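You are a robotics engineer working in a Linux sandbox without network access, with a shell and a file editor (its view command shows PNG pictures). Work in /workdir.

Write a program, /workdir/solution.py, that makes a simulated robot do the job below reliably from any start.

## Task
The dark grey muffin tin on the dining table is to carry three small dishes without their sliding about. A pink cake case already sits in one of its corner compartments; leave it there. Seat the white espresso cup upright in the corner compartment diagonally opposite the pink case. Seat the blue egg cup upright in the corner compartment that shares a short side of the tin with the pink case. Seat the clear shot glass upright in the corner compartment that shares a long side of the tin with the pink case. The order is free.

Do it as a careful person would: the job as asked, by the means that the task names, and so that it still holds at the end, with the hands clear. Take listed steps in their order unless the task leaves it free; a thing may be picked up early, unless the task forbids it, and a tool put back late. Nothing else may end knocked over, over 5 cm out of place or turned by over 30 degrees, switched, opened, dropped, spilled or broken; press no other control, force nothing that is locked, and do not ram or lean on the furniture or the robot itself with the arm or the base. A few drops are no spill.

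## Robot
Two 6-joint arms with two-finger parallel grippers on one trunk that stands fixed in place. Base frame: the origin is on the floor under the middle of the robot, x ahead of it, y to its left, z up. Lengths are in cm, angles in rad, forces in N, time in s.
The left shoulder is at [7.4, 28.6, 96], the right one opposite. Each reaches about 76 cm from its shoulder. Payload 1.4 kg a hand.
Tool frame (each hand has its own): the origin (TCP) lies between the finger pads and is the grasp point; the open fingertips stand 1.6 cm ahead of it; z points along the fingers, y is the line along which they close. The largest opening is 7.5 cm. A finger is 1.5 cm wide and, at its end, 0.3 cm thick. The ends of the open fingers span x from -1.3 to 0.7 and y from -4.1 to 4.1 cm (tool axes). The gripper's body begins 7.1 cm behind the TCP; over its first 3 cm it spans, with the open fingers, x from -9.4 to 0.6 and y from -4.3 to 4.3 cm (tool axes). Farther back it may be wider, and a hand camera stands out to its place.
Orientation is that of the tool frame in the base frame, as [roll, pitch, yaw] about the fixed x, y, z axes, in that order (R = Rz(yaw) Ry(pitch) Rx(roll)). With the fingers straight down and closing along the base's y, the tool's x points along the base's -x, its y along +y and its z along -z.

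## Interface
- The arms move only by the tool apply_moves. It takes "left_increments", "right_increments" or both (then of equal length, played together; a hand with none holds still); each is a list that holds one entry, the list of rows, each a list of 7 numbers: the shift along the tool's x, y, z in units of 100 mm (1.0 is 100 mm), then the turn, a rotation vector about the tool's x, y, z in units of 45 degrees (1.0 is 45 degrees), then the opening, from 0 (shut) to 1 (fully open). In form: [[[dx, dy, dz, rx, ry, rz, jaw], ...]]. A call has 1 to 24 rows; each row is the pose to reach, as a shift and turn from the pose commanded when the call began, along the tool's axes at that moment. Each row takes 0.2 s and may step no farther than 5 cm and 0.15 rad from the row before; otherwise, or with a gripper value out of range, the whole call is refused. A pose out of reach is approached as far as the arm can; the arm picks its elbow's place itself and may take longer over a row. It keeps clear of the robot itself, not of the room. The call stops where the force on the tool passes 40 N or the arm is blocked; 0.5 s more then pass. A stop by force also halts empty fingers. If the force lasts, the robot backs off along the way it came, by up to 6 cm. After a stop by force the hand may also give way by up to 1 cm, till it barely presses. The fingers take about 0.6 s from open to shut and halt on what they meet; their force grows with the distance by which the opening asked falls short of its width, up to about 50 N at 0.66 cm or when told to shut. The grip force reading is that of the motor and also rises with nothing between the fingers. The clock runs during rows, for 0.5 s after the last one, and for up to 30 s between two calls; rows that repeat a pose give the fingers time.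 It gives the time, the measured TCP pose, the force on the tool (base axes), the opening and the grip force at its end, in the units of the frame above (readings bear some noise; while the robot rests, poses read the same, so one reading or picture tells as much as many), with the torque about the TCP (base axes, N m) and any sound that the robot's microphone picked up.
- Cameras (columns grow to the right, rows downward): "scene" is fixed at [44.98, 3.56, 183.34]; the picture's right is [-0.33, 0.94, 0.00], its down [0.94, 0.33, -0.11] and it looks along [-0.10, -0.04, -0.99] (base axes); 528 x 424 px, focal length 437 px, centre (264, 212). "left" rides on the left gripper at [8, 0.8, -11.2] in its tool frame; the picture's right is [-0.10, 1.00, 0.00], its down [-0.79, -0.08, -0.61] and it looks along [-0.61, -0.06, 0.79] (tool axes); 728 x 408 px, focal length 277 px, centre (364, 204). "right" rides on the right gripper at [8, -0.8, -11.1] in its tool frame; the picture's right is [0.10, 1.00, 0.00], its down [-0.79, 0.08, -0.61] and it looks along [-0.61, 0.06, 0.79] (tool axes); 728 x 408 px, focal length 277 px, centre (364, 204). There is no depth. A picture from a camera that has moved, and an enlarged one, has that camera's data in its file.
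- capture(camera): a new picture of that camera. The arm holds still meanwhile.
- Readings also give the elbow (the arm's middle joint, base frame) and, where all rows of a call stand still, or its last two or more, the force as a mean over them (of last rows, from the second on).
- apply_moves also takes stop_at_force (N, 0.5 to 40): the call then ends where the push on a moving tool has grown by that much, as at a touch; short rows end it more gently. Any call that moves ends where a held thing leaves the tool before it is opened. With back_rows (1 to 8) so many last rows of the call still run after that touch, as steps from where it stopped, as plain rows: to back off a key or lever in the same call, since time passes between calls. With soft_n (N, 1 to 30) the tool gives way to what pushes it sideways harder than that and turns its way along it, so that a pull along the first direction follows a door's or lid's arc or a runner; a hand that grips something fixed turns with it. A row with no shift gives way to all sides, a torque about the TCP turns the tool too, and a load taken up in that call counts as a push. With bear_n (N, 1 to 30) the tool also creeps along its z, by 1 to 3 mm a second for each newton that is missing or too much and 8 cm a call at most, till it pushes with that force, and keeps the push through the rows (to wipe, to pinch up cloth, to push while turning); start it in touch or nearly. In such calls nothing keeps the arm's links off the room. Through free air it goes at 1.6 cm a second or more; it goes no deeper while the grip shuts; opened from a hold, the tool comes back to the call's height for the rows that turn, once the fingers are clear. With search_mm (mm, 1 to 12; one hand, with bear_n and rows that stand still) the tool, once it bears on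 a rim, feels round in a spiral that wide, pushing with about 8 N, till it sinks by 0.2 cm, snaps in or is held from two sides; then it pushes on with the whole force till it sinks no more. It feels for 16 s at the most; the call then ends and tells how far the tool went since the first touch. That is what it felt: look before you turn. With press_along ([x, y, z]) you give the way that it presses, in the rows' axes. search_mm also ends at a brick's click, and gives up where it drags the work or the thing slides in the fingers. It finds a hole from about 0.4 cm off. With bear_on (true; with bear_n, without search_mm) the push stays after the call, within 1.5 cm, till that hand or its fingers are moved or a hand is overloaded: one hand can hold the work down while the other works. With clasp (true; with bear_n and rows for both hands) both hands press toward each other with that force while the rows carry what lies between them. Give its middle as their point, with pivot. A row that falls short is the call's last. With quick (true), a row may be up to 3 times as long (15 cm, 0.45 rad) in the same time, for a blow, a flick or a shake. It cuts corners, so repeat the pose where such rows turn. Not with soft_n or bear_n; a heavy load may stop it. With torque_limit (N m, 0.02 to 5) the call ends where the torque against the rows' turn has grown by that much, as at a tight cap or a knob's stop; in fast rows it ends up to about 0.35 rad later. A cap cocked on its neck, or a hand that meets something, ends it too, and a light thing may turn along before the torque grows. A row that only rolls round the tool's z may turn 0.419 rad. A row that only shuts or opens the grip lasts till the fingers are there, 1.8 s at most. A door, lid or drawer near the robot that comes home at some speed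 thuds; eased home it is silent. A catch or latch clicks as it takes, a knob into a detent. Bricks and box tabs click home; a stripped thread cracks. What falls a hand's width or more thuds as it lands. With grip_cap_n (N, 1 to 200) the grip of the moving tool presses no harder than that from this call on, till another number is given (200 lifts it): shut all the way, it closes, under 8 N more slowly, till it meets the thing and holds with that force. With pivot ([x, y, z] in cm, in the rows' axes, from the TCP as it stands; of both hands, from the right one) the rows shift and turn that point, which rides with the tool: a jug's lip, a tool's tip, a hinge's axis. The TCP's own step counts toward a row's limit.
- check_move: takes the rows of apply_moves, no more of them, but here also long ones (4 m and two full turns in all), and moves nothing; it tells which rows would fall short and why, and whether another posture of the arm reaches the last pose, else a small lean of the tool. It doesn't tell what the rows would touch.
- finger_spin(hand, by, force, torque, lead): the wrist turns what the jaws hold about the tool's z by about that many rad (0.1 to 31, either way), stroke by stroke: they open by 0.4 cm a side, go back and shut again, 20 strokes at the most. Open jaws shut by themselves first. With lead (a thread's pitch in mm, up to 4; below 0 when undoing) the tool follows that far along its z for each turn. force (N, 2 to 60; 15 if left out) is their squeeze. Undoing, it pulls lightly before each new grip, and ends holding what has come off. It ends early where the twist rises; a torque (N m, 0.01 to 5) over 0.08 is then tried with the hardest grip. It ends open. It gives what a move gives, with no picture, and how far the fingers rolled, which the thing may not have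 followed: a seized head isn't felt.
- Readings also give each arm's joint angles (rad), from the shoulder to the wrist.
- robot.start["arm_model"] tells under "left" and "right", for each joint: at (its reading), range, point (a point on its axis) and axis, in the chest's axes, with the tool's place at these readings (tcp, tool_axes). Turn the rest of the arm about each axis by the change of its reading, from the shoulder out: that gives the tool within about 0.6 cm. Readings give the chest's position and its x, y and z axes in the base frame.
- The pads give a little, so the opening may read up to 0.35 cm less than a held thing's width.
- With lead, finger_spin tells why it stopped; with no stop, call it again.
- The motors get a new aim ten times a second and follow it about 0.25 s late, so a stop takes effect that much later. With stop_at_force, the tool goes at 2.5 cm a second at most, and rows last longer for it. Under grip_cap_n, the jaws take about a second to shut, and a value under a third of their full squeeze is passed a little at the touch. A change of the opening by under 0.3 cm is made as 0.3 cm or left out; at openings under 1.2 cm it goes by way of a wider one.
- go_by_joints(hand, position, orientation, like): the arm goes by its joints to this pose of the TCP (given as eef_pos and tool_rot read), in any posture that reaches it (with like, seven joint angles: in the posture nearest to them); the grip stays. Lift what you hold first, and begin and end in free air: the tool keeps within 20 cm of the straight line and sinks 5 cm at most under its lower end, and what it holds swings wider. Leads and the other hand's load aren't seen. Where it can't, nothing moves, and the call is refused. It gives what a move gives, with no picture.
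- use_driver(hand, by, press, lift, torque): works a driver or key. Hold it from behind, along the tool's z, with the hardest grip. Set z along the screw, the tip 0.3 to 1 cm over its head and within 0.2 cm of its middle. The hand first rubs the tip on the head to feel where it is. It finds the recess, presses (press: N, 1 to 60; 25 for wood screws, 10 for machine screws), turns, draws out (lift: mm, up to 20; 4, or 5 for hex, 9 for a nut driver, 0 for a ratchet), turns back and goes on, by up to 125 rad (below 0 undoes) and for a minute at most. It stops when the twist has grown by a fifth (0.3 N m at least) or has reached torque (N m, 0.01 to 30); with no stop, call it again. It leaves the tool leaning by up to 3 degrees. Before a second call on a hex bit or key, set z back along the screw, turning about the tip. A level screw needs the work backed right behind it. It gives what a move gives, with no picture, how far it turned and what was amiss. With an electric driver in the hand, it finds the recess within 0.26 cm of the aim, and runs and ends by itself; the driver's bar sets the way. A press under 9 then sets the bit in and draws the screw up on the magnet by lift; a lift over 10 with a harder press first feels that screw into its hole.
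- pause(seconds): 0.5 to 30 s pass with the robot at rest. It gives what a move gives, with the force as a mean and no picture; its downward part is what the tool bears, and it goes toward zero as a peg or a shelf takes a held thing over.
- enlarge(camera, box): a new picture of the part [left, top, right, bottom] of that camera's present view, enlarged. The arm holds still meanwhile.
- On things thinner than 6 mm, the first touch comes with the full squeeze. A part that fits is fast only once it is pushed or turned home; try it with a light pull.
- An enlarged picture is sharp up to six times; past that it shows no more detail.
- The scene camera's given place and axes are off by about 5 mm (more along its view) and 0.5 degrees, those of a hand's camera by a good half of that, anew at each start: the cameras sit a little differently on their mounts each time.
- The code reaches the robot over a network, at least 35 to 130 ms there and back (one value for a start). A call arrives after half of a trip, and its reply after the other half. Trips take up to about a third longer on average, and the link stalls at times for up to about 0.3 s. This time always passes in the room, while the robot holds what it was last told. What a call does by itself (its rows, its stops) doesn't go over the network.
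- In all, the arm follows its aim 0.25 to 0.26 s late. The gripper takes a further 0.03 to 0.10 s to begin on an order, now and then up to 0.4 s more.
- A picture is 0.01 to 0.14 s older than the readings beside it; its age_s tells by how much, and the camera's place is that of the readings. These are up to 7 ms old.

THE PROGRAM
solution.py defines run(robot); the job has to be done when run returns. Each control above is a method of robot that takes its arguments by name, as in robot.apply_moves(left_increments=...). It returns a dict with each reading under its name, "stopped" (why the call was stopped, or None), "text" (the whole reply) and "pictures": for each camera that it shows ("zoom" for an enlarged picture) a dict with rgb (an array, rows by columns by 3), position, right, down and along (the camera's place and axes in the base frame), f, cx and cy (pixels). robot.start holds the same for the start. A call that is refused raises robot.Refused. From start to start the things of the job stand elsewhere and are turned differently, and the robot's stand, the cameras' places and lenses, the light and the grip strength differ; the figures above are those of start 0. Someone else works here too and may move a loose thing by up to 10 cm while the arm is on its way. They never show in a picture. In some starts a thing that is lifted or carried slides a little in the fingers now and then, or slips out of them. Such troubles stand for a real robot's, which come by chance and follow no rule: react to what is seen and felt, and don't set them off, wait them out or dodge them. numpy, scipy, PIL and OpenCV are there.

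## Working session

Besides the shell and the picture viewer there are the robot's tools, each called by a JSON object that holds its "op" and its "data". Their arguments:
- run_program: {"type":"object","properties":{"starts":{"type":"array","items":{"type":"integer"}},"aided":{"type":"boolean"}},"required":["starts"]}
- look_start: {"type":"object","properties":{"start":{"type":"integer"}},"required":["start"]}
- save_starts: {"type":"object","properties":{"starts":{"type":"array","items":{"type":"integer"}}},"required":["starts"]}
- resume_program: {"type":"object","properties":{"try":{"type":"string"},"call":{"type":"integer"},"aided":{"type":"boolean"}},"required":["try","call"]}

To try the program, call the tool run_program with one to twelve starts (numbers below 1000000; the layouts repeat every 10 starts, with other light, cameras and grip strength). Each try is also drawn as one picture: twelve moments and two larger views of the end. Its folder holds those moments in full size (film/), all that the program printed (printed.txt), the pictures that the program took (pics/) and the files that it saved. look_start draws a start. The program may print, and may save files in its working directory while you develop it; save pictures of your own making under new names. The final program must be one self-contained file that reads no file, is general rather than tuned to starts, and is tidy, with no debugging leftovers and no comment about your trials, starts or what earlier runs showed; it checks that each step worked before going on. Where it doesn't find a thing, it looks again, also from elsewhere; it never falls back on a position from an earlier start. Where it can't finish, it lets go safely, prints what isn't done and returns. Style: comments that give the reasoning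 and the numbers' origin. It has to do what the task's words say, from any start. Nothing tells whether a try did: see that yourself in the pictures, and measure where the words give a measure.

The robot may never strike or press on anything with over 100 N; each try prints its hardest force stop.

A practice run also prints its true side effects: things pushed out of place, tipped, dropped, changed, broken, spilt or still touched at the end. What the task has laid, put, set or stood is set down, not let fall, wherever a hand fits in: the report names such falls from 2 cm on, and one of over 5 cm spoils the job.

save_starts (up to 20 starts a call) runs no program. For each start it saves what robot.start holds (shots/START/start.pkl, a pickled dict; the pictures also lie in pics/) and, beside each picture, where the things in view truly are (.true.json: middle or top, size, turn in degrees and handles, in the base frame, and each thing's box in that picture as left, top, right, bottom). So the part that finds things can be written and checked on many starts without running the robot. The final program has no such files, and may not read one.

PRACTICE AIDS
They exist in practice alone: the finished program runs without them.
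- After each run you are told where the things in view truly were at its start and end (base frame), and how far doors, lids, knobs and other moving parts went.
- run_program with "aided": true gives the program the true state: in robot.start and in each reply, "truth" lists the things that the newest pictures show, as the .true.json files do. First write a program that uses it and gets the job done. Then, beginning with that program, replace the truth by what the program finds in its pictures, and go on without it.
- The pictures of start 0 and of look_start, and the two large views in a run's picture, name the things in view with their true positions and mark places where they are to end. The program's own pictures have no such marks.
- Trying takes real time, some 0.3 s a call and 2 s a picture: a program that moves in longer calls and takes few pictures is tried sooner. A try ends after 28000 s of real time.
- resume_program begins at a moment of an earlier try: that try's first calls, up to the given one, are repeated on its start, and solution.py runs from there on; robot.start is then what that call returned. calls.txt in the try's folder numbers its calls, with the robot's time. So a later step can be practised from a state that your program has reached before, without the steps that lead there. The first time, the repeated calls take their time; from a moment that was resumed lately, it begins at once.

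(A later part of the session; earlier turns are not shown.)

```bash
cd /workdir && cat dev/parts/20_vision.py
```

```text
# ------------------------------------------------------------------ pictures and edge fitting

class View:
    """A picture with its camera's place and axes (columns: right, down, along)."""

    def __init__(self, picture):
        self.rgb = picture["rgb"]
        self.place = np.array(picture["position"], float)
        axes = np.array([picture["right"], picture["down"], picture["along"]], float).T
        self.axes = Rotation.from_matrix(axes).as_matrix()
        self.f = picture["f"]
        self.centre = np.array([picture["cx"], picture["cy"]]) - 0.5    # pixel middles count
        self.size = np.array(self.rgb.shape[1::-1])
        # In logarithms an edge is as strong in dim light as in bright; the 15 damps dark grain.
        self.log = cv2.GaussianBlur(np.log(self.rgb.astype(np.float32) + 15), (0, 0), 0.9)
        self.free = np.zeros(self.rgb.shape[:2], np.uint8)      # where edges may be trusted
        self.free[3:-3, 3:-3] = 1
        self.glare = cv2.erode(self.rgb.min(2), np.ones((7, 7))) > 245      # burnt out to white
        self._fields = {}

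    def project(self, points):
        d = (points - self.place) @ self.axes
        return d[..., :2] / np.maximum(d[..., 2:], 1e-3) * self.f + self.centre

    def scale(self, point):
        """Pixels per cm at a point."""
        return self.f / ((point - self.place) @ self.axes[:, 2])

    def hide(self, points, margin):
        """Blank out what a convex body with these points covers, and a margin in pixels."""
        hull = cv2.convexHull(np.clip(self.project(points), -5000, 5000).astype(np.int32))
        cv2.fillConvexPoly(self.free, hull, 0)
        cv2.polylines(self.free, [hull], True, 0, 2 * margin + 1)
        self._fields = {}

    def hide_line(self, points, width):
        """Blank out a closed line, `width` cm wide."""
        pixels = np.rint(np.clip(self.project(points), -5000, 5000)).astype(np.int32)
        thickness = np.clip(width * self.scale(points.mean(0)), 2, 20)
        cv2.polylines(self.free, [pixels], True, 0, int(thickness))
        self._fields = {}

    def copy(self):
        """The same picture, to blank out other parts of it."""
        other = copy.copy(self)
        other.free = self.free.copy()
        return other

    def pick(self, image, pixels):
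        at = np.clip(np.rint(pixels), 0, self.size - 1).astype(np.intp)
        return image[at[..., 1], at[..., 0]]

    def shows(self, points):
        return self.pick(self.free, self.project(points)) > 0

    def colour(self, points):
        """Logarithms of red, green and blue at these points."""
        return self.pick(self.log, self.project(points))

    def slope(self):
        """For each pixel, by what share the colour that changes most does so to the next."""
        return np.sqrt(sum((cv2.Sobel(self.log, -1, *order) / 8) ** 2
                           for order in ((1, 0), (0, 1))).max(2))

    def normals(self, points, tangents):
        along = self.project(points + 0.01 * tangents) - self.project(points)
        return unit(along[..., ::-1] * (1, -1))

    def field(self, blur):
        """Thinned edges as doubled-angle vectors, spread by `blur` pixels.

        Doubling the angle makes light-to-dark and dark-to-light alike, and lets grain and
        texture cancel out. Faint edges count nearly as much as strong ones: a white cup on a
        light table must not lose against the tin beside it.
        """
        if not self._fields:
            gx, gy = (cv2.Sobel(self.log, -1, *order) / 8 for order in ((1, 0), (0, 1)))
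            cos2, sin2 = (gx * gx - gy * gy).mean(2), (2 * gx * gy).mean(2)
            power = np.hypot(cos2, sin2)
            angle = np.arctan2(sin2, cos2) / 2
            dx, dy = (np.int16(2e4 * np.sqrt(power) * f(angle)) for f in (np.cos, np.sin))
            thin = cv2.Canny(dx, dy, 60, 120, L2gradient=True) > 0
            weight = thin * self.free / (power + 0.008 ** 2)    # half weight at 0.8 % a pixel
            self._fields[0] = np.dstack([cos2 * weight, sin2 * weight]).astype(np.float32)
        if blur not in self._fields:
            spread = cv2.GaussianBlur(self._fields[0], (0, 0), blur) * (2.5 * blur)
            self._fields[blur] = spread / np.maximum(np.linalg.norm(spread, axis=2), 1)[..., None]
        return self._fields[blur]

    def support(self, points, normals, blur):
        """For each point, about 1 if an edge with that normal runs through it, else about 0."""
        seen = self.pick(self.field(blur), self.project(points))
        nx, ny = normals[..., 0], normals[..., 1]
        return seen[..., 0] * (nx * nx - ny * ny) + seen[..., 1] * (2 * nx * ny)

    def edge_offsets(self, pixels, normals, reach):
        """How far along its normal each pixel is from an edge, and that edge's contrast."""
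        steps = np.arange(-reach - 1, reach + 1.01, 0.5)
        side = normals[:, ::-1] * (1, -1)
        at = (pixels[:, None, None] + steps[:, None, None] * normals[:, None, None]
              + np.array([-1.5, 0, 1.5])[:, None] * side[:, None, None])
        cut = np.stack([map_coordinates(self.log[..., c], [at[..., 1], at[..., 0]], order=1,
                                        mode="nearest").mean(2) for c in range(3)], -1)
        slope = np.sqrt(((cut[:, 2:] - cut[:, :-2]) ** 2).mean(2))
        before, here, after = slope[:, :-2], slope[:, 1:-1], slope[:, 2:]
        steps = steps[2:-2]
        merit = ((here >= before) & (here > after)) * np.sqrt(here) * np.exp(-(steps / reach) ** 2)
        row, best = np.arange(len(pixels)), merit.argmax(1)
        a, b, c = before[row, best], here[row, best], after[row, best]
        vertex = np.clip((a - c) / (2 * (a - 2 * b + c) - 1e-9), -0.5, 0.5)
        return steps[best] + 0.5 * vertex, b * (merit[row, best] > 0)


@dataclass
class Fit:
    """A rigid motion about a pivot that brings a contour onto the edges of a picture."""
    pivot: np.ndarray
    motion: np.ndarray          # rotation vector, then shift
    score: float = 0.0          # the share of the visible contour points that lie on an edge
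    evidence: float = 0.0       # how many more of them lie on a clear one than would by chance

    @property
    def rotation(self):
        return turn(self.motion[:3])

    def apply(self, points):
        return (points - self.pivot) @ self.rotation.T + self.pivot + self.motion[3:]

    def undo(self, points):
        return (points - self.pivot - self.motion[3:]) @ self.rotation + self.pivot


def fit_contour(view, contour, pivot, spread, blurs=(5, 3, 3, 2, 2, 1.3, 1.3), tries=4000):
    """Find the motion that lays a body's contour on the picture's edges.

    contour(eye) gives points and tangents of the unmoved body as seen from `eye`. spread holds
    the standard deviations expected of the six numbers of the motion. A random search that
    narrows down on its best guesses comes first, as nearest-edge steps alone would catch on
    the wrong one of two close edges.
    """
    spread = np.array(spread, float)
    rng = np.random.default_rng(0)
    fit = Fit(np.array(pivot, float), np.zeros(6))
    guesses = rng.normal(size=(tries, 6)) * spread
    for blur in blurs:
        points, tangents = contour(fit.undo(view.place))
        normals = view.normals(fit.apply(points), tangents @ fit.rotation.T)
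        count = max(view.shows(fit.apply(points)).sum(), 20)
        moved = (points - pivot) @ turn(guesses[:, :3]).transpose(0, 2, 1)
        moved += pivot + guesses[:, None, 3:]
        merit = view.support(moved, normals, blur).sum(1) / count
        merit -= 0.004 * ((guesses / spread) ** 2).sum(1)
        best = guesses[np.argsort(-merit)[:30]]
        fit.motion = best[0]
        # Breed from the best, with steps as wide and as slanted as they lie apart.
        a, b, c = (best[rng.integers(len(best), size=600)] for _ in range(3))
        guesses = np.vstack([best, a + 0.6 * (b - c) + 0.02 * spread * rng.normal(size=(600, 6))])
    return refine_contour(view, contour, fit, spread)


def refine_contour(view, contour, fit, spread):
    """Pull a fit onto the nearest edges, to a fraction of a pixel, and score it."""
    for reach in (3, 2.5, 2, 2, 2, 2):
        points, tangents = contour(fit.undo(view.place))
        shown = view.shows(fit.apply(points))
        points, tangents = points[shown], tangents[shown] @ fit.rotation.T
        if len(points) < 12:
            return Fit(fit.pivot, fit.motion)
        pixels = view.project(fit.apply(points))
        normals = view.normals(fit.apply(points), tangents)
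        offset, contrast = view.edge_offsets(pixels, normals, reach)
        nudged = [view.project(Fit(fit.pivot, fit.motion + 1e-4 * e).apply(points))
                  for e in np.eye(6)]
        slopes = np.stack([((p - pixels) * normals).sum(1) / 1e-4 for p in nudged], 1)
        # Faint and far edges count less. Neighbours err alike, so each is worth only 1 pixel.
        weight = contrast ** 2 / (contrast ** 2 + 0.01 ** 2) / (1 + (3 * offset / reach) ** 2)
        fit.motion = fit.motion + np.linalg.solve(
            slopes.T @ (weight[:, None] * slopes) + np.diag(spread ** -2.0),
            slopes.T @ (weight * offset) - fit.motion / spread ** 2)
    support = view.support(fit.apply(points), normals, 1.3)
    fit.score = support.mean()
    # An edge of 5 % a pixel is half clear. Chance finds one for 15 % of points, except in glare.
    fit.evidence = np.sum(support * contrast ** 2 / (contrast ** 2 + 0.05 ** 2)
                          - 0.15 * ~view.pick(view.glare, pixels))
    return fit


# ------------------------------------------------------------------------------------ shapes

def ring(radius, count):
    """Points and tangents of a level circle round the origin."""
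    angles = np.arange(count) * 2 * np.pi / count
    return radius * heading(angles), heading(angles + np.pi / 2)


def segment(a, b, count):
    share = (np.arange(count)[:, None] + 0.5) / count
    return a + share * (b - a), np.tile(unit(b - a), (count, 1))


def joined(parts):
    return tuple(np.concatenate(column) for column in zip(*parts))


def finger_contour(_eye):
    return joined(segment(a * side, b * side, count)
                  for side in ((1, 1, 1), (1, -1, 1))
                  for a, b, count in zip(FINGER_OUTLINE, FINGER_OUTLINE[1:], (6, 10, 2, 8, 8)))


@dataclass(eq=False)
class Tin:
    centre: np.ndarray          # of its top
    axes: np.ndarray            # rows: along the long and the short side, toward the pink case

    def well(self, index):
        return self.centre + (WELL_PITCH * index) @ self.axes

    def seat(self, dish):
        return Pose.standing(dish, self.well(dish.well), TIN_FLOOR_Z + dish.perch)

    def corners(self):
        return self.centre + (TIN_HALF * [(1, 1), (1, -1), (-1, -1), (-1, 1)]) @ self.axes

    def rims(self, wells):
        points, tangents = ring(WELL_RADIUS, RIM_POINTS)
        return joined((points + self.well(index), tangents) for index in wells)

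    def outline(self):
        """The four sides, less the rounded corners."""
        corners = self.corners()
        return joined(segment(a + 2.6 * unit(b - a), b - 2.6 * unit(b - a), 20)
                      for a, b in zip(corners, np.roll(corners, 1, 0)))

    def distance(self, points):
        """How far points are outside the tin, seen from above; below 0 inside."""
        beyond = np.abs((points - self.centre) @ self.axes.T) - TIN_HALF
        return corner_distance(beyond[..., 0], beyond[..., 1])

    def off_well(self, points):
        """How far points are from the middle of the nearest well, seen from above."""
        steps = (points - self.centre) @ self.axes.T / WELL_PITCH + CASE.well
        return norm((steps - np.clip(np.rint(steps), 0, (3, 2))) * WELL_PITCH)

    def clearance(self, points):
        """Distance from the tin, taken as a block with twelve holes."""
        z = points[..., 2]
        radius = np.interp(z, (TIN_FLOOR_Z, TIN_TOP_Z), (WELL_FLOOR_RADIUS, WELL_RADIUS), left=0)
        aside = np.maximum(self.distance(points), radius - self.off_well(points))
        return corner_distance(aside, z - TIN_TOP_Z)

    def hides(self, points, eye):
        """Whether the tin's top lies between the eye and these points."""
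        share = (TIN_TOP_Z - points[:, 2:]) / (eye[2] - points[:, 2:])
        crossing = points + share * (eye - points)
        return ((points[:, 2] < TIN_TOP_Z) & (eye[2] > TIN_TOP_Z) & (self.distance(crossing) < 0)
                & (self.off_well(crossing) > WELL_RADIUS))


@dataclass(eq=False)
class Pose:
    """Where a dish is: the middle of its rim, and its axis from the foot to the rim."""
    dish: Dish
    rim: np.ndarray
    axis: np.ndarray

    @classmethod
    def around(cls, dish, middle, axis):
        return cls(dish, middle + dish.height / 2 * axis, axis)

    @classmethod
    def standing(cls, dish, place, floor=TABLE_Z):
        return cls(dish, at_height(place, floor + dish.height), UP)

    @property
    def foot(self):
        return self.rim - self.dish.height * self.axis

    @property
    def middle(self):
        return self.rim - self.dish.height / 2 * self.axis

    @property
    def tilt(self):
        return angle_between(self.axis, UP)

    @property
    def bottom(self):
        """Height of the lowest point."""
        return min(self.foot[2] + h * self.axis[2] - r * np.sin(self.tilt)
                   for r, h in self.dish.profile)

    def frame(self):
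        return axes_along(self.axis)

    def moved(self, fit):
        return Pose(self.dish, fit.apply(self.rim), fit.rotation @ self.axis)

    def shifted(self, shift):
        return Pose(self.dish, self.rim + shift, self.axis)

    def on_table(self):
        return self.shifted((TABLE_Z - self.bottom) * UP)

    def in_hand(self, tcp, axes):
        """This pose in the tool frame."""
        return Pose(self.dish, (self.rim - tcp) @ axes, self.axis @ axes)

    def in_room(self, tcp, axes):
        """This pose, which is given in the tool frame, in the base frame."""
        return Pose(self.dish, axes @ self.rim + tcp, axes @ self.axis)

    def centred(self):
        """This pose, which is given in the tool frame, as shut fingers leave it."""
        return Pose(self.dish, self.rim * (1, 0, 1), unit(self.axis * (1, 0, 1)))

    def hull(self):
        """Points all over the outside."""
        radii, heights = np.array(self.dish.profile).T
        points = [ring(np.interp(h, heights, radii), 16)[0] + h * UP
                  for h in np.linspace(0, self.dish.height, 8)]
        return np.concatenate(points) @ self.frame().T + self.foot

    def clearance(self, points):
        """Distance from the dish, taken as a solid cylinder."""
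        height = (points - self.middle) @ self.axis
        aside = norm(points - self.middle - height[..., None] * self.axis)
        return corner_distance(aside - self.dish.radius, np.abs(height) - self.dish.height / 2)

    def contour(self, eye):
        """The rim's two circles and the silhouette, as far as they are seen from `eye`."""
        frame = self.frame()
        eye = (eye - self.foot) @ frame
        radii, heights = np.array(self.dish.profile).T
        flare = np.diff(radii) / np.diff(heights)
        # Each band of the wall is a cone. It faces the eye where the eye's offset along the
        # radius exceeds the radius that the cone would have at the eye's height.
        at_eye = radii[:-1] + flare * (eye[2] - heights[:-1])
        outward, tangents = ring(1.0, 120)
        facing = np.vstack([np.full(120, eye[2] < 0), outward @ eye > at_eye[:, None],
                            np.full(120, eye[2] > heights[-1])])
        parts = []
        for k, (r, h) in enumerate(self.dish.profile):
            edge = facing[k] != facing[k + 1] if k < len(flare) else facing[k] | facing[k + 1]
            parts.append((r * outward[edge] + h * UP, tangents[edge]))
        for k in np.flatnonzero(np.abs(at_eye) < norm(eye[:2])):
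            count = int(np.ceil(7 * (heights[k + 1] - heights[k])))
            for side in (-1, 1):
                out = heading(np.arctan2(eye[1], eye[0])
                              + side * np.arccos(at_eye[k] / norm(eye[:2])))
                parts.append(segment(radii[k] * out + heights[k] * UP,
                                     radii[k + 1] * out + heights[k + 1] * UP, count))
        points, along = joined(parts)
        ray = points[:, None] + np.linspace(0.3, 7, 16)[:, None] * unit(eye - points)[:, None]
        wall = np.interp(ray[..., 2], heights, radii, left=0, right=0)
        clear = (norm(ray[..., :2]) > wall - 0.03).all(1)
        parts = [(points[clear], along[clear])]
        if eye[2] > heights[-1]:
            parts.append((self.dish.bore * outward + heights[-1] * UP, tangents))
            if self.dish.floor:
                r, h = self.dish.floor
                points = r * outward + h * UP
                mouth = points + (heights[-1] - h) / (eye[2] - h) * (eye - points)
                clear = norm(mouth[:, :2]) < self.dish.bore
                parts.append((points[clear], tangents[clear]))
        points, along = joined(parts)
        # Keep one point to each 3 mm square of the view, so that no edge is counted twice.
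        sight = points - eye
        flat = norm(sight).mean() * unit(sight) @ axes_along(unit(sight.mean(0)))[:, :2]
        keep = np.unique(np.floor(flat / 0.3) @ (1, 1000), return_index=True)[1]
        return points[keep] @ frame.T + self.foot, along[keep] @ frame.T
```

```bash
cd /workdir && cat dev/parts/30_scene.py dev/parts/35_room.py
```

```text
# ---------------------------------------------------------------------------- finding things

GRID_STEP = 0.3     # about a pixel of the overhead camera
# All of the table that the arms can reach.
GRID = grid(np.arange(20, 85, GRID_STEP), np.arange(-62, 62, GRID_STEP))
PLACES = GRID.reshape(-1, 2)

# The ways that a dish can rest on the table, and evenly spread ways for it to lie in or on the
# tin (a golden-angle spiral; neighbours are about 14 degrees apart).
LYING_AXES = np.sin(LYING_TILT) * heading(np.arange(0, 360, 10) * DEG) + np.cos(LYING_TILT) * UP
TABLE_AXES = np.vstack([UP, -UP, LYING_AXES])
ANY_AXES = np.array([np.sqrt(1 - z * z) * heading(2.39996 * k) + z * UP
                     for k, z in enumerate(np.linspace(1, -1, 200))])

# Levels of a fit's evidence. China gives 40 to 120, or 20 in glare, and the glass 25 to 55. From
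# above, an empty well's floor can pass for the glass with up to 25; from near it cannot.
SURE, LIKELY = 30, 15


def enlarge(robot, camera, view, point, half):
    """An enlarged picture of `half` cm round a point, or None if that is out of view.

    It takes over the corrected camera pose of `view`, a picture from the same place."""
    middle, reach = view.project(point), half * view.scale(point)
    low, high = np.maximum(middle - reach, 0), np.minimum(middle + reach, view.size - 1)
    if reach < 0 or (high - low).min() < max(20, reach):
        return None
    reply = robot.enlarge(camera=camera, box=[float(x) for x in (*low, *high)])
    zoom = View(reply["pictures"]["zoom"])
    zoom.place, zoom.axes = view.place, view.axes
    return zoom


def circle_map(view, radius, z):
    """For each grid place, how well a level circle there lies on edges of the picture."""
    centres = at_height(GRID, z)
    points, tangents = ring(radius, 24)
    normals = view.normals(points + centres.mean((0, 1)), tangents)
    return np.mean([view.support(centres + p, n, 1.3) for p, n in zip(points, normals)], 0)


def pink_share(view, tin):
    """Share of the case's well that is pink: red beats green there by over 55 % (0.45 in
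    logarithms), and on nothing else in the room by over 35 %."""
    inside = np.concatenate([ring(r, 16)[0] for r in (1.0, 1.8, 2.6)])
    seen = view.colour(inside + tin.well(CASE.well))
    return np.mean(seen[:, 0] - seen[:, 1] > 0.45)


def find_tin(view):
    """The tin in an overhead picture, from its lattice of twelve circles and the pink case.
    None if it is not seen.

    The tin's size in the picture also tells how high the camera truly is; view is set right.
    """
    circles = circle_map(view, WELL_RADIUS, TIN_TOP_Z).astype(np.float32)
    sides = heading(np.arange(0, 180, 3)[:, None] * DEG + (0, np.pi / 2))
    lattices = np.array([
        sum(cv2.warpAffine(circles, np.array([[1, 0, -dy], [0, 1, -dx]]), circles.shape[::-1])
            for dx, dy, _ in (WELL_PITCH * WELLS) @ axes / GRID_STEP).ravel()
        for axes in sides])
    found = []
    # A lattice also fits one pitch aside, so the three best are tried with the tin's outline.
    for index in spaced(PLACES, np.argsort(-lattices.max(0)), 4.0, 3):
        tin = Tin(at_height(PLACES[index], TIN_TOP_Z), sides[lattices[:, index].argmax()])
        contour = joined([tin.rims(WELLS), tin.outline()])
        found.append((tin, fit_contour(view, lambda _eye: contour, tin.centre,
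                                       (1e-4, 1e-4, 0.02, 0.4, 0.4, 1.5), (2, 1.3), 600)))
    tin, fit = max(found, key=lambda entry: entry[1].score)
    if fit.score < 0.4:
        return None
    view.place = view.place - fit.motion[5] * UP
    centre, axes = at_height(fit.apply(tin.centre), TIN_TOP_Z), tin.axes @ fit.rotation.T
    tin = max((Tin(centre, at_height(axes, 0) * [[a], [b]]) for a in (1, -1) for b in (1, -1)),
              key=lambda flip: pink_share(view, flip))
    return tin if pink_share(view, tin) > 0.4 else None


def has_its_colour(view, pose):
    """Whether the picture shows the dish's colour inside its outline.

    In logarithms, blue less red is over 0.5 on the egg cup and within 0.25 of nothing on white
    or clear things, whatever the camera's cast. On fruit and on the case it is far below."""
    inside = pose.middle + 0.9 * (pose.hull() - pose.middle)
    seen = view.colour(inside[view.shows(inside)])
    if len(seen) < 6:
        return False
    blueness = seen[:, 2] - seen[:, 0]
    has_its_colour.q = np.round(np.percentile(blueness, (10, 50, 80)), 2) #DBG
    if pose.dish is EGG_CUP:
        return np.percentile(blueness, 80) > 0.35
    return -0.3 < np.median(blueness) < 0.35


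def fit_dish(view, pose, tilt, shift, tin=None, pivot=None, tries=3000):
    """The dish's pose near an expected one, and the evidence for it. `tilt` (about the pivot, or
    else the rim) and `shift` tell how far off that expectation may be."""
    if view is None:
        return pose, 0.0

    def contour(eye):
        points, tangents = pose.contour(eye)
        shown = slice(None) if tin is None else ~tin.hides(points, view.place)
        return points[shown], tangents[shown]

    widest = float(np.clip(np.rint(0.2 * view.scale(pose.rim)), 3, 8))      # 2 mm, in pixels
    blurs = sorted((widest, widest, 0.6 * widest, 3, 2, 2, 1.3), reverse=True)
    spread = np.append(np.broadcast_to(tilt, 3), np.broadcast_to(shift, 3))
    fit = fit_contour(view, contour, pose.rim if pivot is None else pivot, spread, blurs, tries)
    found = pose.moved(fit)
    evidence = fit.evidence if has_its_colour(view, found) else 0.0
    log(f"   fit {pose.dish.name} E{evidence:.0f} {fit.score:.2f} col {getattr(has_its_colour, 'q', 0)} at {np.round(found.middle, 2)} moved {np.round(fit.motion[3:], 1)} tilt {found.tilt / DEG:.0f} hd {np.arctan2(found.axis[1], found.axis[0]) / DEG:.0f}") #DBG
    if evidence > 10 or tries > 1500: show(pose.dish.name + " E%.0f" % evidence, view, found.contour(view.place)[0]) #DBG
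    dump_fit(view, pose, tilt, shift, tin, pivot, tries, found, evidence) #DBG
    return found, evidence


def best_of(found):
    """The best of some (pose, evidence) pairs."""
    return max(found, key=lambda pair: pair[1])


def standing_guesses(view, tin, dish):
    """Places on the table where an overhead picture shows a ring like the dish's rim."""
    z = TABLE_Z + dish.height
    scores = (circle_map(view, dish.radius, z) + circle_map(view, dish.bore, z)).ravel()
    scores[tin.distance(at_height(PLACES, 0)) < 1] = -np.inf
    poses = [Pose.standing(dish, PLACES[k]) for k in spaced(PLACES, np.argsort(-scores), 2.0, 6)]
    return [pose for pose in poses if has_its_colour(view, pose)]


def any_guesses(view, tin, dish, centre, reach, apart):
    """Poses in which the dish might stand or lie within `reach` of a place, the best first.

    Each way of resting is tried at each place of a fine grid. The answers differ from each
    other by `apart` cm at the rim or the foot."""
    steps = np.arange(-reach, reach + 0.01, 0.35)
    places = at_height(grid(steps, steps).reshape(-1, 2), 0) + centre
    blur = float(max(1.3, np.rint(0.17 * view.scale(places.mean(0)))))
    beside = tin.distance(places)
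    found = []
    for axes, where in ((TABLE_AXES, places[beside > 1.5]), (ANY_AXES, places[beside < 3.0])):
        if not len(where):
            continue
        poses = [Pose.around(dish, where.mean(0), axis) for axis in axes]
        if axes is TABLE_AXES:
            poses = [pose.on_table() for pose in poses]
        shifts = where - where.mean(0)
        scores = []
        for pose in poses:
            points, tangents = (part[::2] for part in pose.contour(view.place))
            normals = view.normals(points, tangents)
            scores.append((view.support(points + shifts[:, None], normals, blur) - 0.2).sum(1))
        scores = np.array(scores)
        pairs = [*enumerate(scores.argmax(1)), *zip(scores.argmax(0), range(len(where)))]
        found += [(scores[k, n], poses[k].shifted(shifts[n])) for k, n in pairs]
    ends = np.array([np.append(pose.rim, pose.foot) for _, pose in found])
    best = spaced(ends, np.argsort([-score for score, _ in found]), apart, 12)
    return [found[k][1] for k in best if has_its_colour(view, found[k][1])]


def identify(view, tin, guess, reach=1.5):
    """The best fitting pose of a dish near a guess, however it lies, and its evidence."""
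    if view is None:
        return guess, 0.0
    guesses = any_guesses(view, tin, guess.dish, guess.middle, reach, 1.5)[:6]
    fits = [fit_dish(view, pose, 6 * DEG, 0.5, tin, tries=1500) for pose in guesses]
    return best_of([(guess, 0.0), *fits])


# ------------------------------------------------------------------------ what is on the table

CLUTTER_TOP_Z = TABLE_Z + 13    # one picture tells no height, so take that of a fruit bowl
CLUTTER_SLOPE = 0.11    # wires and fruit change by more a pixel, a cloth's hem and shadows by less


class Room:
    """The tin, the dishes and the rest of the table, as of one overhead picture.

    `first` is the earliest such picture. Edges that it lacks are of things that have moved."""

    def __init__(self, overhead, tin, first):
        self.overhead, self.tin = overhead, tin
        self.slope = overhead.slope()
        self.novelty = np.maximum(self.slope - cv2.dilate(first.slope(), np.ones((3, 3))), 0)
        self.unknown = overhead.copy()      # all that is accounted for gets blanked out in it
        corners = tin.corners()
        self.unknown.hide(np.vstack([corners, at_height(corners, TABLE_Z)]), 5)

        # Only what lies behind the tin's front is certain to be table. The floor beside the
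        # table is less than 60 % as light as its top; shadows are lighter.
        front, ahead = corners[:, 0].min() + 3, overhead.copy()
        ahead.hide(at_height(grid((-100, front), (-150, 150)).reshape(-1, 2), TABLE_Z), 0)
        beside = np.abs(tin.distance(at_height(PLACES, 0)) - 6) < 2
        samples = overhead.project(at_height(PLACES[beside & (PLACES[:, 0] > front)], TABLE_Z))
        light = overhead.log.mean(2)
        self.ahead = ahead.free > 0
        self.dark = light < np.median(overhead.pick(light, samples)) - 0.5

        self.poses = {}
        self.add(tin.seat(CASE))

    def add(self, pose):
        """Take note of a dish, and map how far each pixel is from anything unknown, in cm."""
        self.poses[pose.dish] = pose
        self.unknown.hide(pose.hull(), 7)
        unknown = self.unknown.free > 0
        clutter = unknown & self.ahead & (self.slope > CLUTTER_SLOPE)
        strays = unknown & (self.novelty > CLUTTER_SLOPE)
        self.to_clutter, self.to_strays, self.to_rough = (
            cv2.distanceTransform(np.uint8(~mask), cv2.DIST_L2, 5)
            / self.overhead.scale(self.tin.centre)
            for mask in (clutter | strays, strays, clutter | (unknown & self.dark) | ~self.ahead))

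    def others(self, dish):
        return [pose for pose in self.poses.values() if pose.dish is not dish]

    def is_seated(self, pose):
        """Whether a dish stands upright in its own well, whose floor leaves it 0.8 cm of play."""
        off = pose.foot - self.tin.seat(pose.dish).foot
        return pose.tilt < pose.dish.slant and norm(off[:2]) < 1.3 and abs(off[2]) < 0.5

    def is_blocked(self, dish):
        """Whether another dish is in the way of this one's seat."""
        seat = self.tin.seat(dish).hull()
        return any(other.clearance(seat).min() < 0 for other in self.others(dish))

    def dropped(self, pose, way=-UP):
        """A pose slid along a downward line to where the dish meets the table or the tin."""
        shifts = np.arange(-4, 12, 0.1)[:, None] * way / -way[2]
        # Shrunk by a tenth, a dish that is seen a little askew does not catch in its well.
        points = pose.middle + 0.9 * (pose.hull() - pose.middle) + shifts[:, None]
        sunk = ((points[..., 2] < TABLE_Z) | (self.tin.clearance(points) < 0)).any(1)
        return pose.shifted(shifts[max(sunk.argmax() - 2, 0)])

    def settled(self, pose):
        """A pose made exact, if it is near to one in which the dish rests on the table."""
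        tilt = min((0, LYING_TILT, np.pi), key=lambda rest: abs(rest - pose.tilt))
        if (self.tin.distance(pose.middle) < 1 or abs(tilt - pose.tilt) > 8 * DEG
                or abs(pose.bottom - TABLE_Z) > 1.2):
            return pose
        axis = np.sin(tilt) * unit(at_height(pose.axis, 0)) + np.cos(tilt) * UP
        return Pose(pose.dish, pose.rim, axis).on_table()

    def blank(self, view, dish):
        """A copy of a view without the edges of the tin and of the other dishes."""
        if view is None:
            return None
        view = view.copy()
        for index in WELLS:
            view.hide_line(self.tin.rims([index])[0], 0.2)
        view.hide_line(self.tin.corners(), 0.2)
        for pose in self.others(dish):
            view.hide(pose.hull(), 3)
        return view

    def new_places(self, dish):
        """Places round which there are new edges that no other dish explains, the most first."""
        view = self.blank(self.overhead, dish)
        # Grain makes up to 2 % a pixel. The blur gathers an outline into a hill in its middle.
        novelty = np.clip(self.novelty - 0.02, 0, CLUTTER_SLOPE) * view.free
        novelty = cv2.GaussianBlur(novelty, (0, 0), 2 * view.scale(self.tin.centre))
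        places = at_height(PLACES, TIN_TOP_Z + 1)
        amount = view.pick(novelty, view.project(places))
        order = np.argsort(-amount)
        log("   new", [(np.round(places[k, :2]).tolist(), round(float(amount[k] * 1000), 1)) for k in spaced(places, order, 4.0, 12) if amount[k] > 0.0003]) #DBG
        return places[spaced(places, order[amount[order] > 0.001], 4.0, 8)]

    def clearance(self, points, dish):
        """Distance from the table, the tin and the dishes other than this one."""
        return np.min([points[..., 2] - TABLE_Z, self.tin.clearance(points),
                       *(pose.clearance(points) for pose in self.others(dish))], 0)

    def clutter_clearance(self, points, strays_only=False):
        """Distance from all unknown things, or only from those that have come since the start."""
        distances = self.to_strays if strays_only else self.to_clutter
        aside = self.overhead.pick(distances, self.overhead.project(points))
        return np.maximum(aside, points[..., 2] - CLUTTER_TOP_Z)

    def free_spots(self, dish, base):
        """Bare places on the table within an arm's easy reach, near to the dish's seat."""
        places = at_height(PLACES, TABLE_Z)
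        bare = self.overhead.pick(self.to_rough, self.overhead.project(places))
        space = np.min([bare + 2, self.tin.distance(places),
                        *(pose.clearance(places + UP) for pose in self.others(dish))], 0)
        # The hand can lean every way only at about 40 cm from the arm's base.
        cost = (np.abs(norm((places - base)[:, :2]) - 40) + 1.5 * np.maximum(11 - space, 0)
                + 0.1 * norm(places - self.tin.well(dish.well)))
        order = np.argsort(cost)
        return places[spaced(places, order[(space[order] > 6) & (cost[order] < 25)], 8.0, 2)]
```

```bash
cd /workdir && cat dev/parts/90_debug.py dev/scen.py dev/build.sh dev/ed.py dev/t15.py dev/t16.py dev/fits.py dev/ev.py; cat dev/pq.sh dev/ps.sh dev/pr.sh; ls
```

```text
def log(*a):
    with open("log.txt", "a") as f:
        print(*a, file=f)


_shown = [0]
def show(tag, view, points):
    import os
    os.makedirs("dbg", exist_ok=True)
    im = view.rgb.copy()
    im[view.free == 0] //= 2
    for p in view.project(points):
        if abs(p).max() < 3000:
            cv2.circle(im, (int(p[0] * 8), int(p[1] * 8)), 8, (0, 255, 0), -1, cv2.LINE_AA, 3)
    cv2.putText(im, f"{_shown[0]} c{Spy.calls} {tag}", (4, view.size[1] - 8), 0, 0.7, (255, 255, 0), 2)
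    cv2.imwrite(f"dbg/{_shown[0]:03d}.jpg", im[..., ::-1], [cv2.IMWRITE_JPEG_QUALITY, 85])
    log(f"      [dbg {_shown[0]} call {Spy.calls}]")
    _shown[0] += 1


class Spy:
    calls = 0
    truth = {}
    def __init__(self, robot):
        self.r, self.start, self.Refused, self.last = robot, robot.start, robot.Refused, {}
        self.note(robot.start)
    def note(self, reply):
        import json
        for t in reply.get("truth") or []:
            if "centre" in t and t["name"] in ("espresso cup", "shot glass", "egg cup", "muffin tin", "cake case"):
                now = (*t["centre"], t["tilt"])
                Spy.truth[t["name"]] = t
                if self.last.get(t["name"]) != now:
                    self.last[t["name"]] = now
                    log(f"      TRUTH {t['name']} {t['centre']} tilt {t['tilt']} c{Spy.calls}")
        if Spy.truth:
            with open("truth.jsonl", "a") as f:
                print(json.dumps([Spy.calls, Spy.truth]), file=f)
        for line in reply["text"].split("\n"):
            if "sound" in line or "heard" in line:
                log("      TEXT", line)
        if reply.get("stopped"):
            log("      STOPPED", reply["stopped"], f"c{Spy.calls}", reply.get("left_finger_gap"), reply.get("right_finger_gap"))
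    def __getattr__(self, name):
        def call(**kw):
            Spy.calls += 1
            reply = getattr(self.r, name)(**kw)
            self.note(reply)
            return reply
        return call


def show_map(room):
    v = room.overhead.copy()
    v.rgb = v.rgb.copy()
    v.rgb[room.to_rough == 0] //= 2
    v.rgb[room.to_clutter == 0] = (255, 0, 0)
    v.rgb[room.to_strays == 0] = (255, 0, 255)
    show("clutter", v, np.vstack([room.free_spots(EGG_CUP, np.array([6, y, 92])) for y in (30, -30)] + [p.hull()[-16:] for p in room.poses.values()]))


def log_joints(arm, before, goal, command, within):
    import json
    with open("joints.jsonl", "a") as f:
        print(json.dumps([arm.side, arm.held and arm.held.dish.name, within, before.tolist(), goal.tolist(), command.tolist(), arm.joints.tolist()]), file=f)


_dumped = {}
def dump_fit(view, pose, tilt, shift, tin, pivot, tries, found, evidence):
    import os, pickle, sys
    os.makedirs("fits", exist_ok=True)
    key = (Spy.calls, view.rgb.shape)
    png = None
    if key not in _dumped:
        _dumped[key] = len(_dumped)
        cv2.imwrite(f"fits/{_dumped[key]:03d}.png", view.rgb[..., ::-1])
    pack = lambda p: (p.dish.name, p.rim, p.axis)
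    f, callers = sys._getframe(2), []
    while f is not None and len(callers) < 6:
        callers.append(f.f_code.co_name); f = f.f_back
    with open("fits/fits.pkl", "ab") as out:
        pickle.dump(dict(img=_dumped[key], call=Spy.calls, place=view.place, axes=view.axes, f=view.f, centre=view.centre,
                         free=cv2.imencode(".png", view.free)[1], pose=pack(pose), found=pack(found), evidence=evidence,
                         tilt=tilt, shift=shift, tin=tin and (tin.centre, tin.axes), pivot=pivot, tries=tries,
                         truth=dict(Spy.truth), callers=callers), out)


# Practice only: lets each dish go once in an awkward way, so that the recovery can be tried.
SCEN_MODES = MODES
_carry = Job.deliver
_count = Counter()


def _awkward(self, planner, arm, only=None):
    dish = arm.held.dish
    _count[dish] += 1
    if _count[dish] > 1:
        return _carry(self, planner, arm, only)
    rng = np.random.default_rng(int(self.robot.start["pictures"]["scene"]["rgb"].sum()) + len(dish.name))
    goal, put = planner.put(arm)
    start = arm.load
    arm.move(*route(self.room, arm, put.tcp, put.axes)[0], CARRY)
    mode = rng.choice(SCEN_MODES)
    for _ in range(300):
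        if mode == "table":
            tilt, place, floor = rng.uniform(30, 50) * DEG, start.middle + 2 * heading(rng.uniform(-1.5, 1.5)), TABLE_Z + 0.3
            way = rng.uniform(-2.0, 2.0)
        else:
            tilt, floor, way = rng.uniform(0, 35) * DEG, TIN_TOP_Z + 1.2, rng.uniform(-np.pi, np.pi)
            place = start.middle + rng.uniform(0.45, 1.15) * (goal.middle - start.middle) + rng.normal(size=3) * 1.5
            if self.room.tin.distance(place) > 0.5:
                continue
        axis = np.sin(tilt) * heading(way) + np.cos(tilt) * UP
        pose = Pose.around(dish, place, axis)
        pose = pose.shifted((floor - pose.bottom) * UP)
        if min(o.clearance(pose.hull()).min() for o in self.room.others(dish)) < 1 or self.room.tin.clearance(pose.hull()).min() < 0.3:
            continue
        hold = planner.holds(arm, pose, [arm.held])[0]
        if hold.cost < 50:
            break
    else:
        return _carry(self, planner, arm, only)
    log(f"SCEN {mode} {dish.name} at {np.round(pose.middle, 1)} tilt {tilt / DEG:.0f} way {way / DEG:.0f}")
    self.travel(arm, hold.tcp, hold.axes)
    arm.move(hold.tcp, hold.axes, CREEP)
    arm.set_gap(FULL_GAP)
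    self.last_seen[dish], arm.held = self.room.dropped(arm.load), None
    raise Trouble("SCEN let go")


Job.deliver = _awkward
#!/bin/bash
# dev build: with debug lines. "final": strip them. "scen MODES": add the practice scenario.
cd /workdir
if [ "$1" = final ]; then cat dev/parts/[1-8]*.py | grep -v '#DBG' | sed -e :a -e '/^\n*$/{$d;N;ba' -e '}' > solution.py
else cat dev/parts/*.py > solution.py; fi
if [ "$1" = scen ]; then sed "s/= MODES/= $2/" dev/scen.py >> solution.py; fi
cat dev/parts/*.py > dev/lib.py
python3 -m py_compile solution.py && wc -l solution.py
def edit(p, *pairs):
    p='/workdir/dev/parts/'+p
    s=open(p).read()
    for a,b in pairs:
        assert s.count(a)==1,(p,a,s.count(a))
        s=s.replace(a,b)
    open(p,'w').write(s)
from fits import *
import pickle
class R: start=pickle.load(open('/workdir/shots/6/start.pkl','rb'))
arm=Arm(R,'right')
last=json.loads(open('/workdir/runs/022_start56/joints.jsonl').readlines()[-1])
arm.joints=np.array(last[-1]); print(arm.joints, arm.tcp, arm.axes, arm.low, arm.high)
yaw=-50*DEG
tcp, axes = at_height(arm.base + 27 * heading(yaw), 98), tool_axes(yaw / 2, 15 * DEG)
joints=np.linspace(arm.joints,arm.joints_for(tcp,axes),8)
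p,r,_=arm.pose_at(joints)
for lift in (0,2,4,6,10):
    print(lift); print(arm.joints_for(p+lift*UP,r))
import re,glob,numpy as np
np.set_printoptions(precision=2,suppress=True)
for d in sorted(glob.glob('/workdir/runs/01[4-7]_*')+glob.glob('/workdir/runs/02[0-2]_*')):
    try: L=open(d+'/log.txt').read().split('\n')
    except: continue
    prev=None; name=None; truth=None; E=[]
    for i,l in enumerate(L):
        if l.startswith('ADVANCE'): name=l.split()[1]; prev=None
        if l.startswith('   gap'): prev=None
        if 'move ' in l and 'miss' in l: mv=l
        if 'TRUTH' in l and name and name in l: truth=l.strip()
        m=re.match(r'\s+held \[(.*)\] \[(.*)\]',l)
        if m:
            rim,ax=(np.array(x.split(),float) for x in m.groups())
            if prev is not None and name!='shot':
                dr=rim-prev[0]; da=np.degrees(np.arccos(min(1,ax@prev[1]/np.linalg.norm(ax)/np.linalg.norm(prev[1]))))
                if (np.linalg.norm(dr)>0.35 or da>4) and 'down' not in L[i+1]:
                    print(d[-11:],name,'along down',round(-dr@ax,2),'across',round(dr[0]*ax[2]-dr[2]*ax[0],2),'swing',round(da),'|',truth[6:],'|',mv[-22:])
            prev=(rim,ax)
import sys,json,glob,pickle,os; sys.path.insert(0,'/workdir/dev')
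import lib
from lib import *
lib.log=lambda *a:None; lib.show=lambda *a:None; lib.dump_fit=lambda *a:None
np.set_printoptions(precision=2,suppress=True,linewidth=200)
DD={d.name:d for d in (CUP,GLASS,EGG_CUP)}
def records(run):
    for d in sorted(glob.glob(f'/workdir/runs/{run}')):
        with open(d+'/fits/fits.pkl','rb') as f:
            while True:
                try: r=pickle.load(f)
                except EOFError: break
                r['dir']=d
                r['pose']=Pose(DD[r['pose'][0]],*r['pose'][1:]); r['found']=Pose(DD[r['found'][0]],*r['found'][1:])
                r['tin']=r['tin'] and Tin(*r['tin'])
                r['kind']='held' if r['tin'] is None else 'over' if r['place'][2]>150 else 'hand'
                t=r['truth'].get(r['found'].dish.name); r['label']='true'
                if r['tin'] is not None:
                    off=r['tin'].centre-r['truth']['muffin tin']['centre']; 
                    e=norm((r['found'].middle-off-t['centre'])[:2]); dt=abs(r['found'].tilt/DEG-t['tilt'])
                    r['label']='true' if e<1 and dt<12 else 'near' if e<4 else 'false'
                    r['where']=('tin' if r['tin'].distance(r['found'].middle)<0 else 'table')+('' if t['tilt']<15 or r['label']=='false' else '-lying')
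                else: r['where']='lying' if t['tilt']>15 else ''
                yield r
_c={}
def view_of(r):
    k=(r['dir'],r['img'])
    if k not in _c:
        _c.clear(); _c[k]=cv2.imread(f"{r['dir']}/fits/{r['img']:03d}.png")[...,::-1].copy()
    v=View(dict(rgb=_c[k],position=r['place'],right=r['axes'][:,0],down=r['axes'][:,1],along=r['axes'][:,2],f=r['f'],cx=r['centre'][0]+.5,cy=r['centre'][1]+.5))
    v.free=cv2.imdecode(r['free'],0); return v
#!/usr/bin/env python3
# events of a batch: grips, slips, moves by others, troubles, weakest accepted fits
import sys,re,glob,os
for d in sorted(glob.glob(f'/workdir/runs/{int(sys.argv[1]):03d}_start*')):
    L=open(d+'/log.txt').read().split('\n'); print('==',os.path.basename(d))
    last={}; o=[]
    for l in L:
        m=re.match(r'\s+TRUTH (.*) \[(.*)\] tilt (\d+) c(\d+)',l)
        if m:
            n,p,t,c=m.group(1),[float(x) for x in m.group(2).split(',')],int(m.group(3)),m.group(4)
            if n in last:
                q,u=last[n]; dist=((p[0]-q[0])**2+(p[1]-q[1])**2)**.5
                if abs(t-u)>4 or (dist>1 and abs(p[2]-q[2])<0.15 and p[2]<79): o.append(f'[{n} {q}/{u}->{p}/{t} c{c}]')
            last[n]=(p,t)
        elif re.search('STOPPED|TROUBLE|TEXT|^SCEN',l): o.append('<'+l.strip().replace('; the commanded pose is now the measured one','')+'>')
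        elif l.startswith('ADVANCE'): o.append('A:'+l.split()[1])
        elif l.startswith('   gap'): o.append(l.strip())
    print(' '.join(o), '| END', {k.split()[0]:v[1] for k,v in last.items() if v[1]})
#!/bin/bash
# compact log without weak fits
/workdir/dev/pr.sh $1 $2 | grep -v "align\|fingers\|cake case" | grep -v "fit .* E-\|fit .* E[0-9] " | sed 's/col \[[^]]*\] //; s/moved \[[^]]*\] //; s/shot glass/G/; s/espresso cup/C/; s/egg cup/Egg/' | cut -c1-200
#!/bin/bash
# story only
/workdir/dev/pq.sh $1 $2 | grep -v "fit \|held \[\|grip error\| new " | cut -c1-170
#!/usr/bin/env python3
import sys,re,glob
s=open(glob.glob(f'/workdir/runs/{int(sys.argv[1]):03d}_start{sys.argv[2]}/log.txt')[0]).read()
print(re.sub(' +',' ',re.sub(r'\n\s+\[dbg (\d+) call (\d+)\]',r' [#\1 c\2]',s)))
__pycache__
dev
pics
runs
shots
solution.py
start0
v
```

```bash
cd /workdir/dev && cat t14.py && python3 t14.py 2>&1 | tail -40; python3 t15.py | head -30
```

```text
import json,glob,sys,numpy as np
np.set_printoptions(precision=4,suppress=True,linewidth=200)
rows=[]
for d in sorted(glob.glob('/workdir/runs/021_*'))+sorted(glob.glob('/workdir/runs/020_*')):
    R=[json.loads(l) for l in open(d+'/joints.jsonl')]
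    for i,r in enumerate(R):
        side,held,within,before,goal,cmd,after=r
        rows.append((d,side,held,within,*map(np.array,(before,goal,cmd,after))))
# lag = cmd-after by joint as function of travel
for j in range(6):
    print('joint',j)
    for held in (False,True):
        X=np.array([(r[7][j]-r[4][j], r[6][j]-r[7][j]) for r in rows if bool(r[2])==held and r[1]=='right'])
        out=[]
        for lo,hi in ((-9,-.2),(-.2,-.05),(-.05,-.015),(-.015,-.002),(.002,.015),(.015,.05),(.05,.2),(.2,9)):
            m=(X[:,0]>lo)&(X[:,0]<=hi)
            out.append(f'{X[m,1].mean()*1e3:6.1f}±{X[m,1].std()*1e3:3.1f}({m.sum():3d})' if m.sum()>2 else ' '*15)
        print('  ',held,*out)
joint 0
   False   -4.2±2.8( 72)   -3.3±3.7(  8)   -4.4±1.9(  8)   -2.4±2.9( 55)    2.1±1.9( 59)    2.9±1.6(  7)                    3.8±2.3( 48)
   True                                                   -2.0±2.3( 39)    1.2±2.8( 46)                    3.6±1.0( 10)    3.0±2.6( 29)
joint 1
   False  -10.1±3.6( 78)  -14.2±3.9( 65)  -16.1±2.4( 14)  -12.0±2.5(  8)    7.8±2.2(  8)   11.2±3.0( 23)   11.3±2.5( 64)   10.7±4.0( 69)
   True                  -18.4±3.7( 42)  -15.9±5.9( 12)  -19.8±3.8( 18)    9.8±3.1( 47)    9.1±4.1( 60)    9.9±2.7( 23)    9.3±2.8( 23)
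joint 2
   False   -8.5±7.1( 54)   -7.6±4.9( 43)   -8.1±5.0( 32)   -7.9±4.6( 19)    4.1±3.6( 17)    3.1±5.6( 26)    4.4±4.5( 55)    6.4±4.1( 93)
   True  -13.8±5.9( 29)   -9.4±4.8( 52)   -6.1±7.1( 13)   -7.6±7.0( 21)    4.4±4.3( 39)    1.6±6.8( 60)    3.3±5.9( 21)                
joint 3
   False   -5.1±3.7( 63)   -3.4±4.7(115)    0.2±4.5(  8)   -1.9±4.8( 11)    1.6±4.4( 10)    3.5±3.0( 13)    4.9±4.2( 74)    4.2±3.8( 42)
   True                   -5.6±7.1( 51)  -10.4±6.4( 66)   -8.8±6.0( 20)   -5.3±7.5( 11)   -0.2±7.4( 11)    2.9±5.2( 62)    1.6±5.3( 18)
joint 4
   False   -7.8±5.6(  3)   -5.0±3.5( 56)   -2.5±4.0( 14)   -3.1±3.7( 51)    3.8±2.4( 59)    5.4±2.5( 27)    6.8±2.5( 43)                
   True                                   -5.4±1.7( 14)   -3.0±3.3( 59)    3.3±2.8( 67)                                                
joint 5
   False   -3.0±4.0( 55)   -3.3±2.2( 10)   -2.5±2.9( 12)   -3.1±3.1( 47)    3.8±2.6( 44)    5.8±2.6( 23)    5.6±2.3( 16)    4.3±3.2( 56)
   True   -4.0±0.9(  3)   -4.5±2.4( 13)   -4.6±2.4(  6)   -2.5±2.7( 60)    3.2±2.5( 60)                    5.2±2.2(  8)                
[-0.15  1.07  0.71  1.38  1.25  0.37] [ 52.43 -30.35  86.76] [[-0.87  0.49  0.03]
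 [ 0.48  0.82  0.31]
 [ 0.13  0.29 -0.95]] [-2.55 -1.51  0.7  -1.51  0.06 -2.03] [2.99 2.03 3.02 1.51 3.08 2.03]
0
[[-0.15  1.07  0.71  1.38  1.25  0.37]
 [-0.26  0.91  0.87  1.34  1.28  0.25]
 [-0.36  0.75  1.04  1.3   1.31  0.14]
 [-0.46  0.58  1.21  1.26  1.34  0.03]
 [-0.56  0.42  1.38  1.22  1.37 -0.09]
 [-0.67  0.25  1.55  1.18  1.4  -0.2 ]
 [-0.77  0.09  1.72  1.14  1.43 -0.31]
 [-0.87 -0.08  1.88  1.1   1.46 -0.42]]
2
[[-0.15  1.03  0.7   1.4   1.25  0.37]
 [-0.26  0.92  0.78  1.43  1.28  0.25]
 [-0.36  0.75  0.95  1.38  1.31  0.14]
 [-0.46  0.59  1.12  1.34  1.34  0.03]
 [-0.56  0.42  1.29  1.3   1.37 -0.09]
 [-0.67  0.26  1.46  1.26  1.4  -0.2 ]
 [-0.77  0.09  1.63  1.22  1.43 -0.31]
 [-0.87 -0.07  1.8   1.17  1.46 -0.42]]
4
[[  nan   nan   nan   nan   nan   nan]
 [-0.26  0.92  0.7   1.49  1.28  0.26]
 [-0.36  0.77  0.84  1.48  1.31  0.14]
 [-0.46  0.6   1.02  1.43  1.34  0.03]
 [-0.56  0.43  1.2   1.38  1.37 -0.09]
 [-0.67  0.27  1.37  1.34  1.4  -0.2 ]
 [-0.77  0.1   1.54  1.3   1.43 -0.31]
 [-0.87 -0.06  1.71  1.25  1.46 -0.42]]
```

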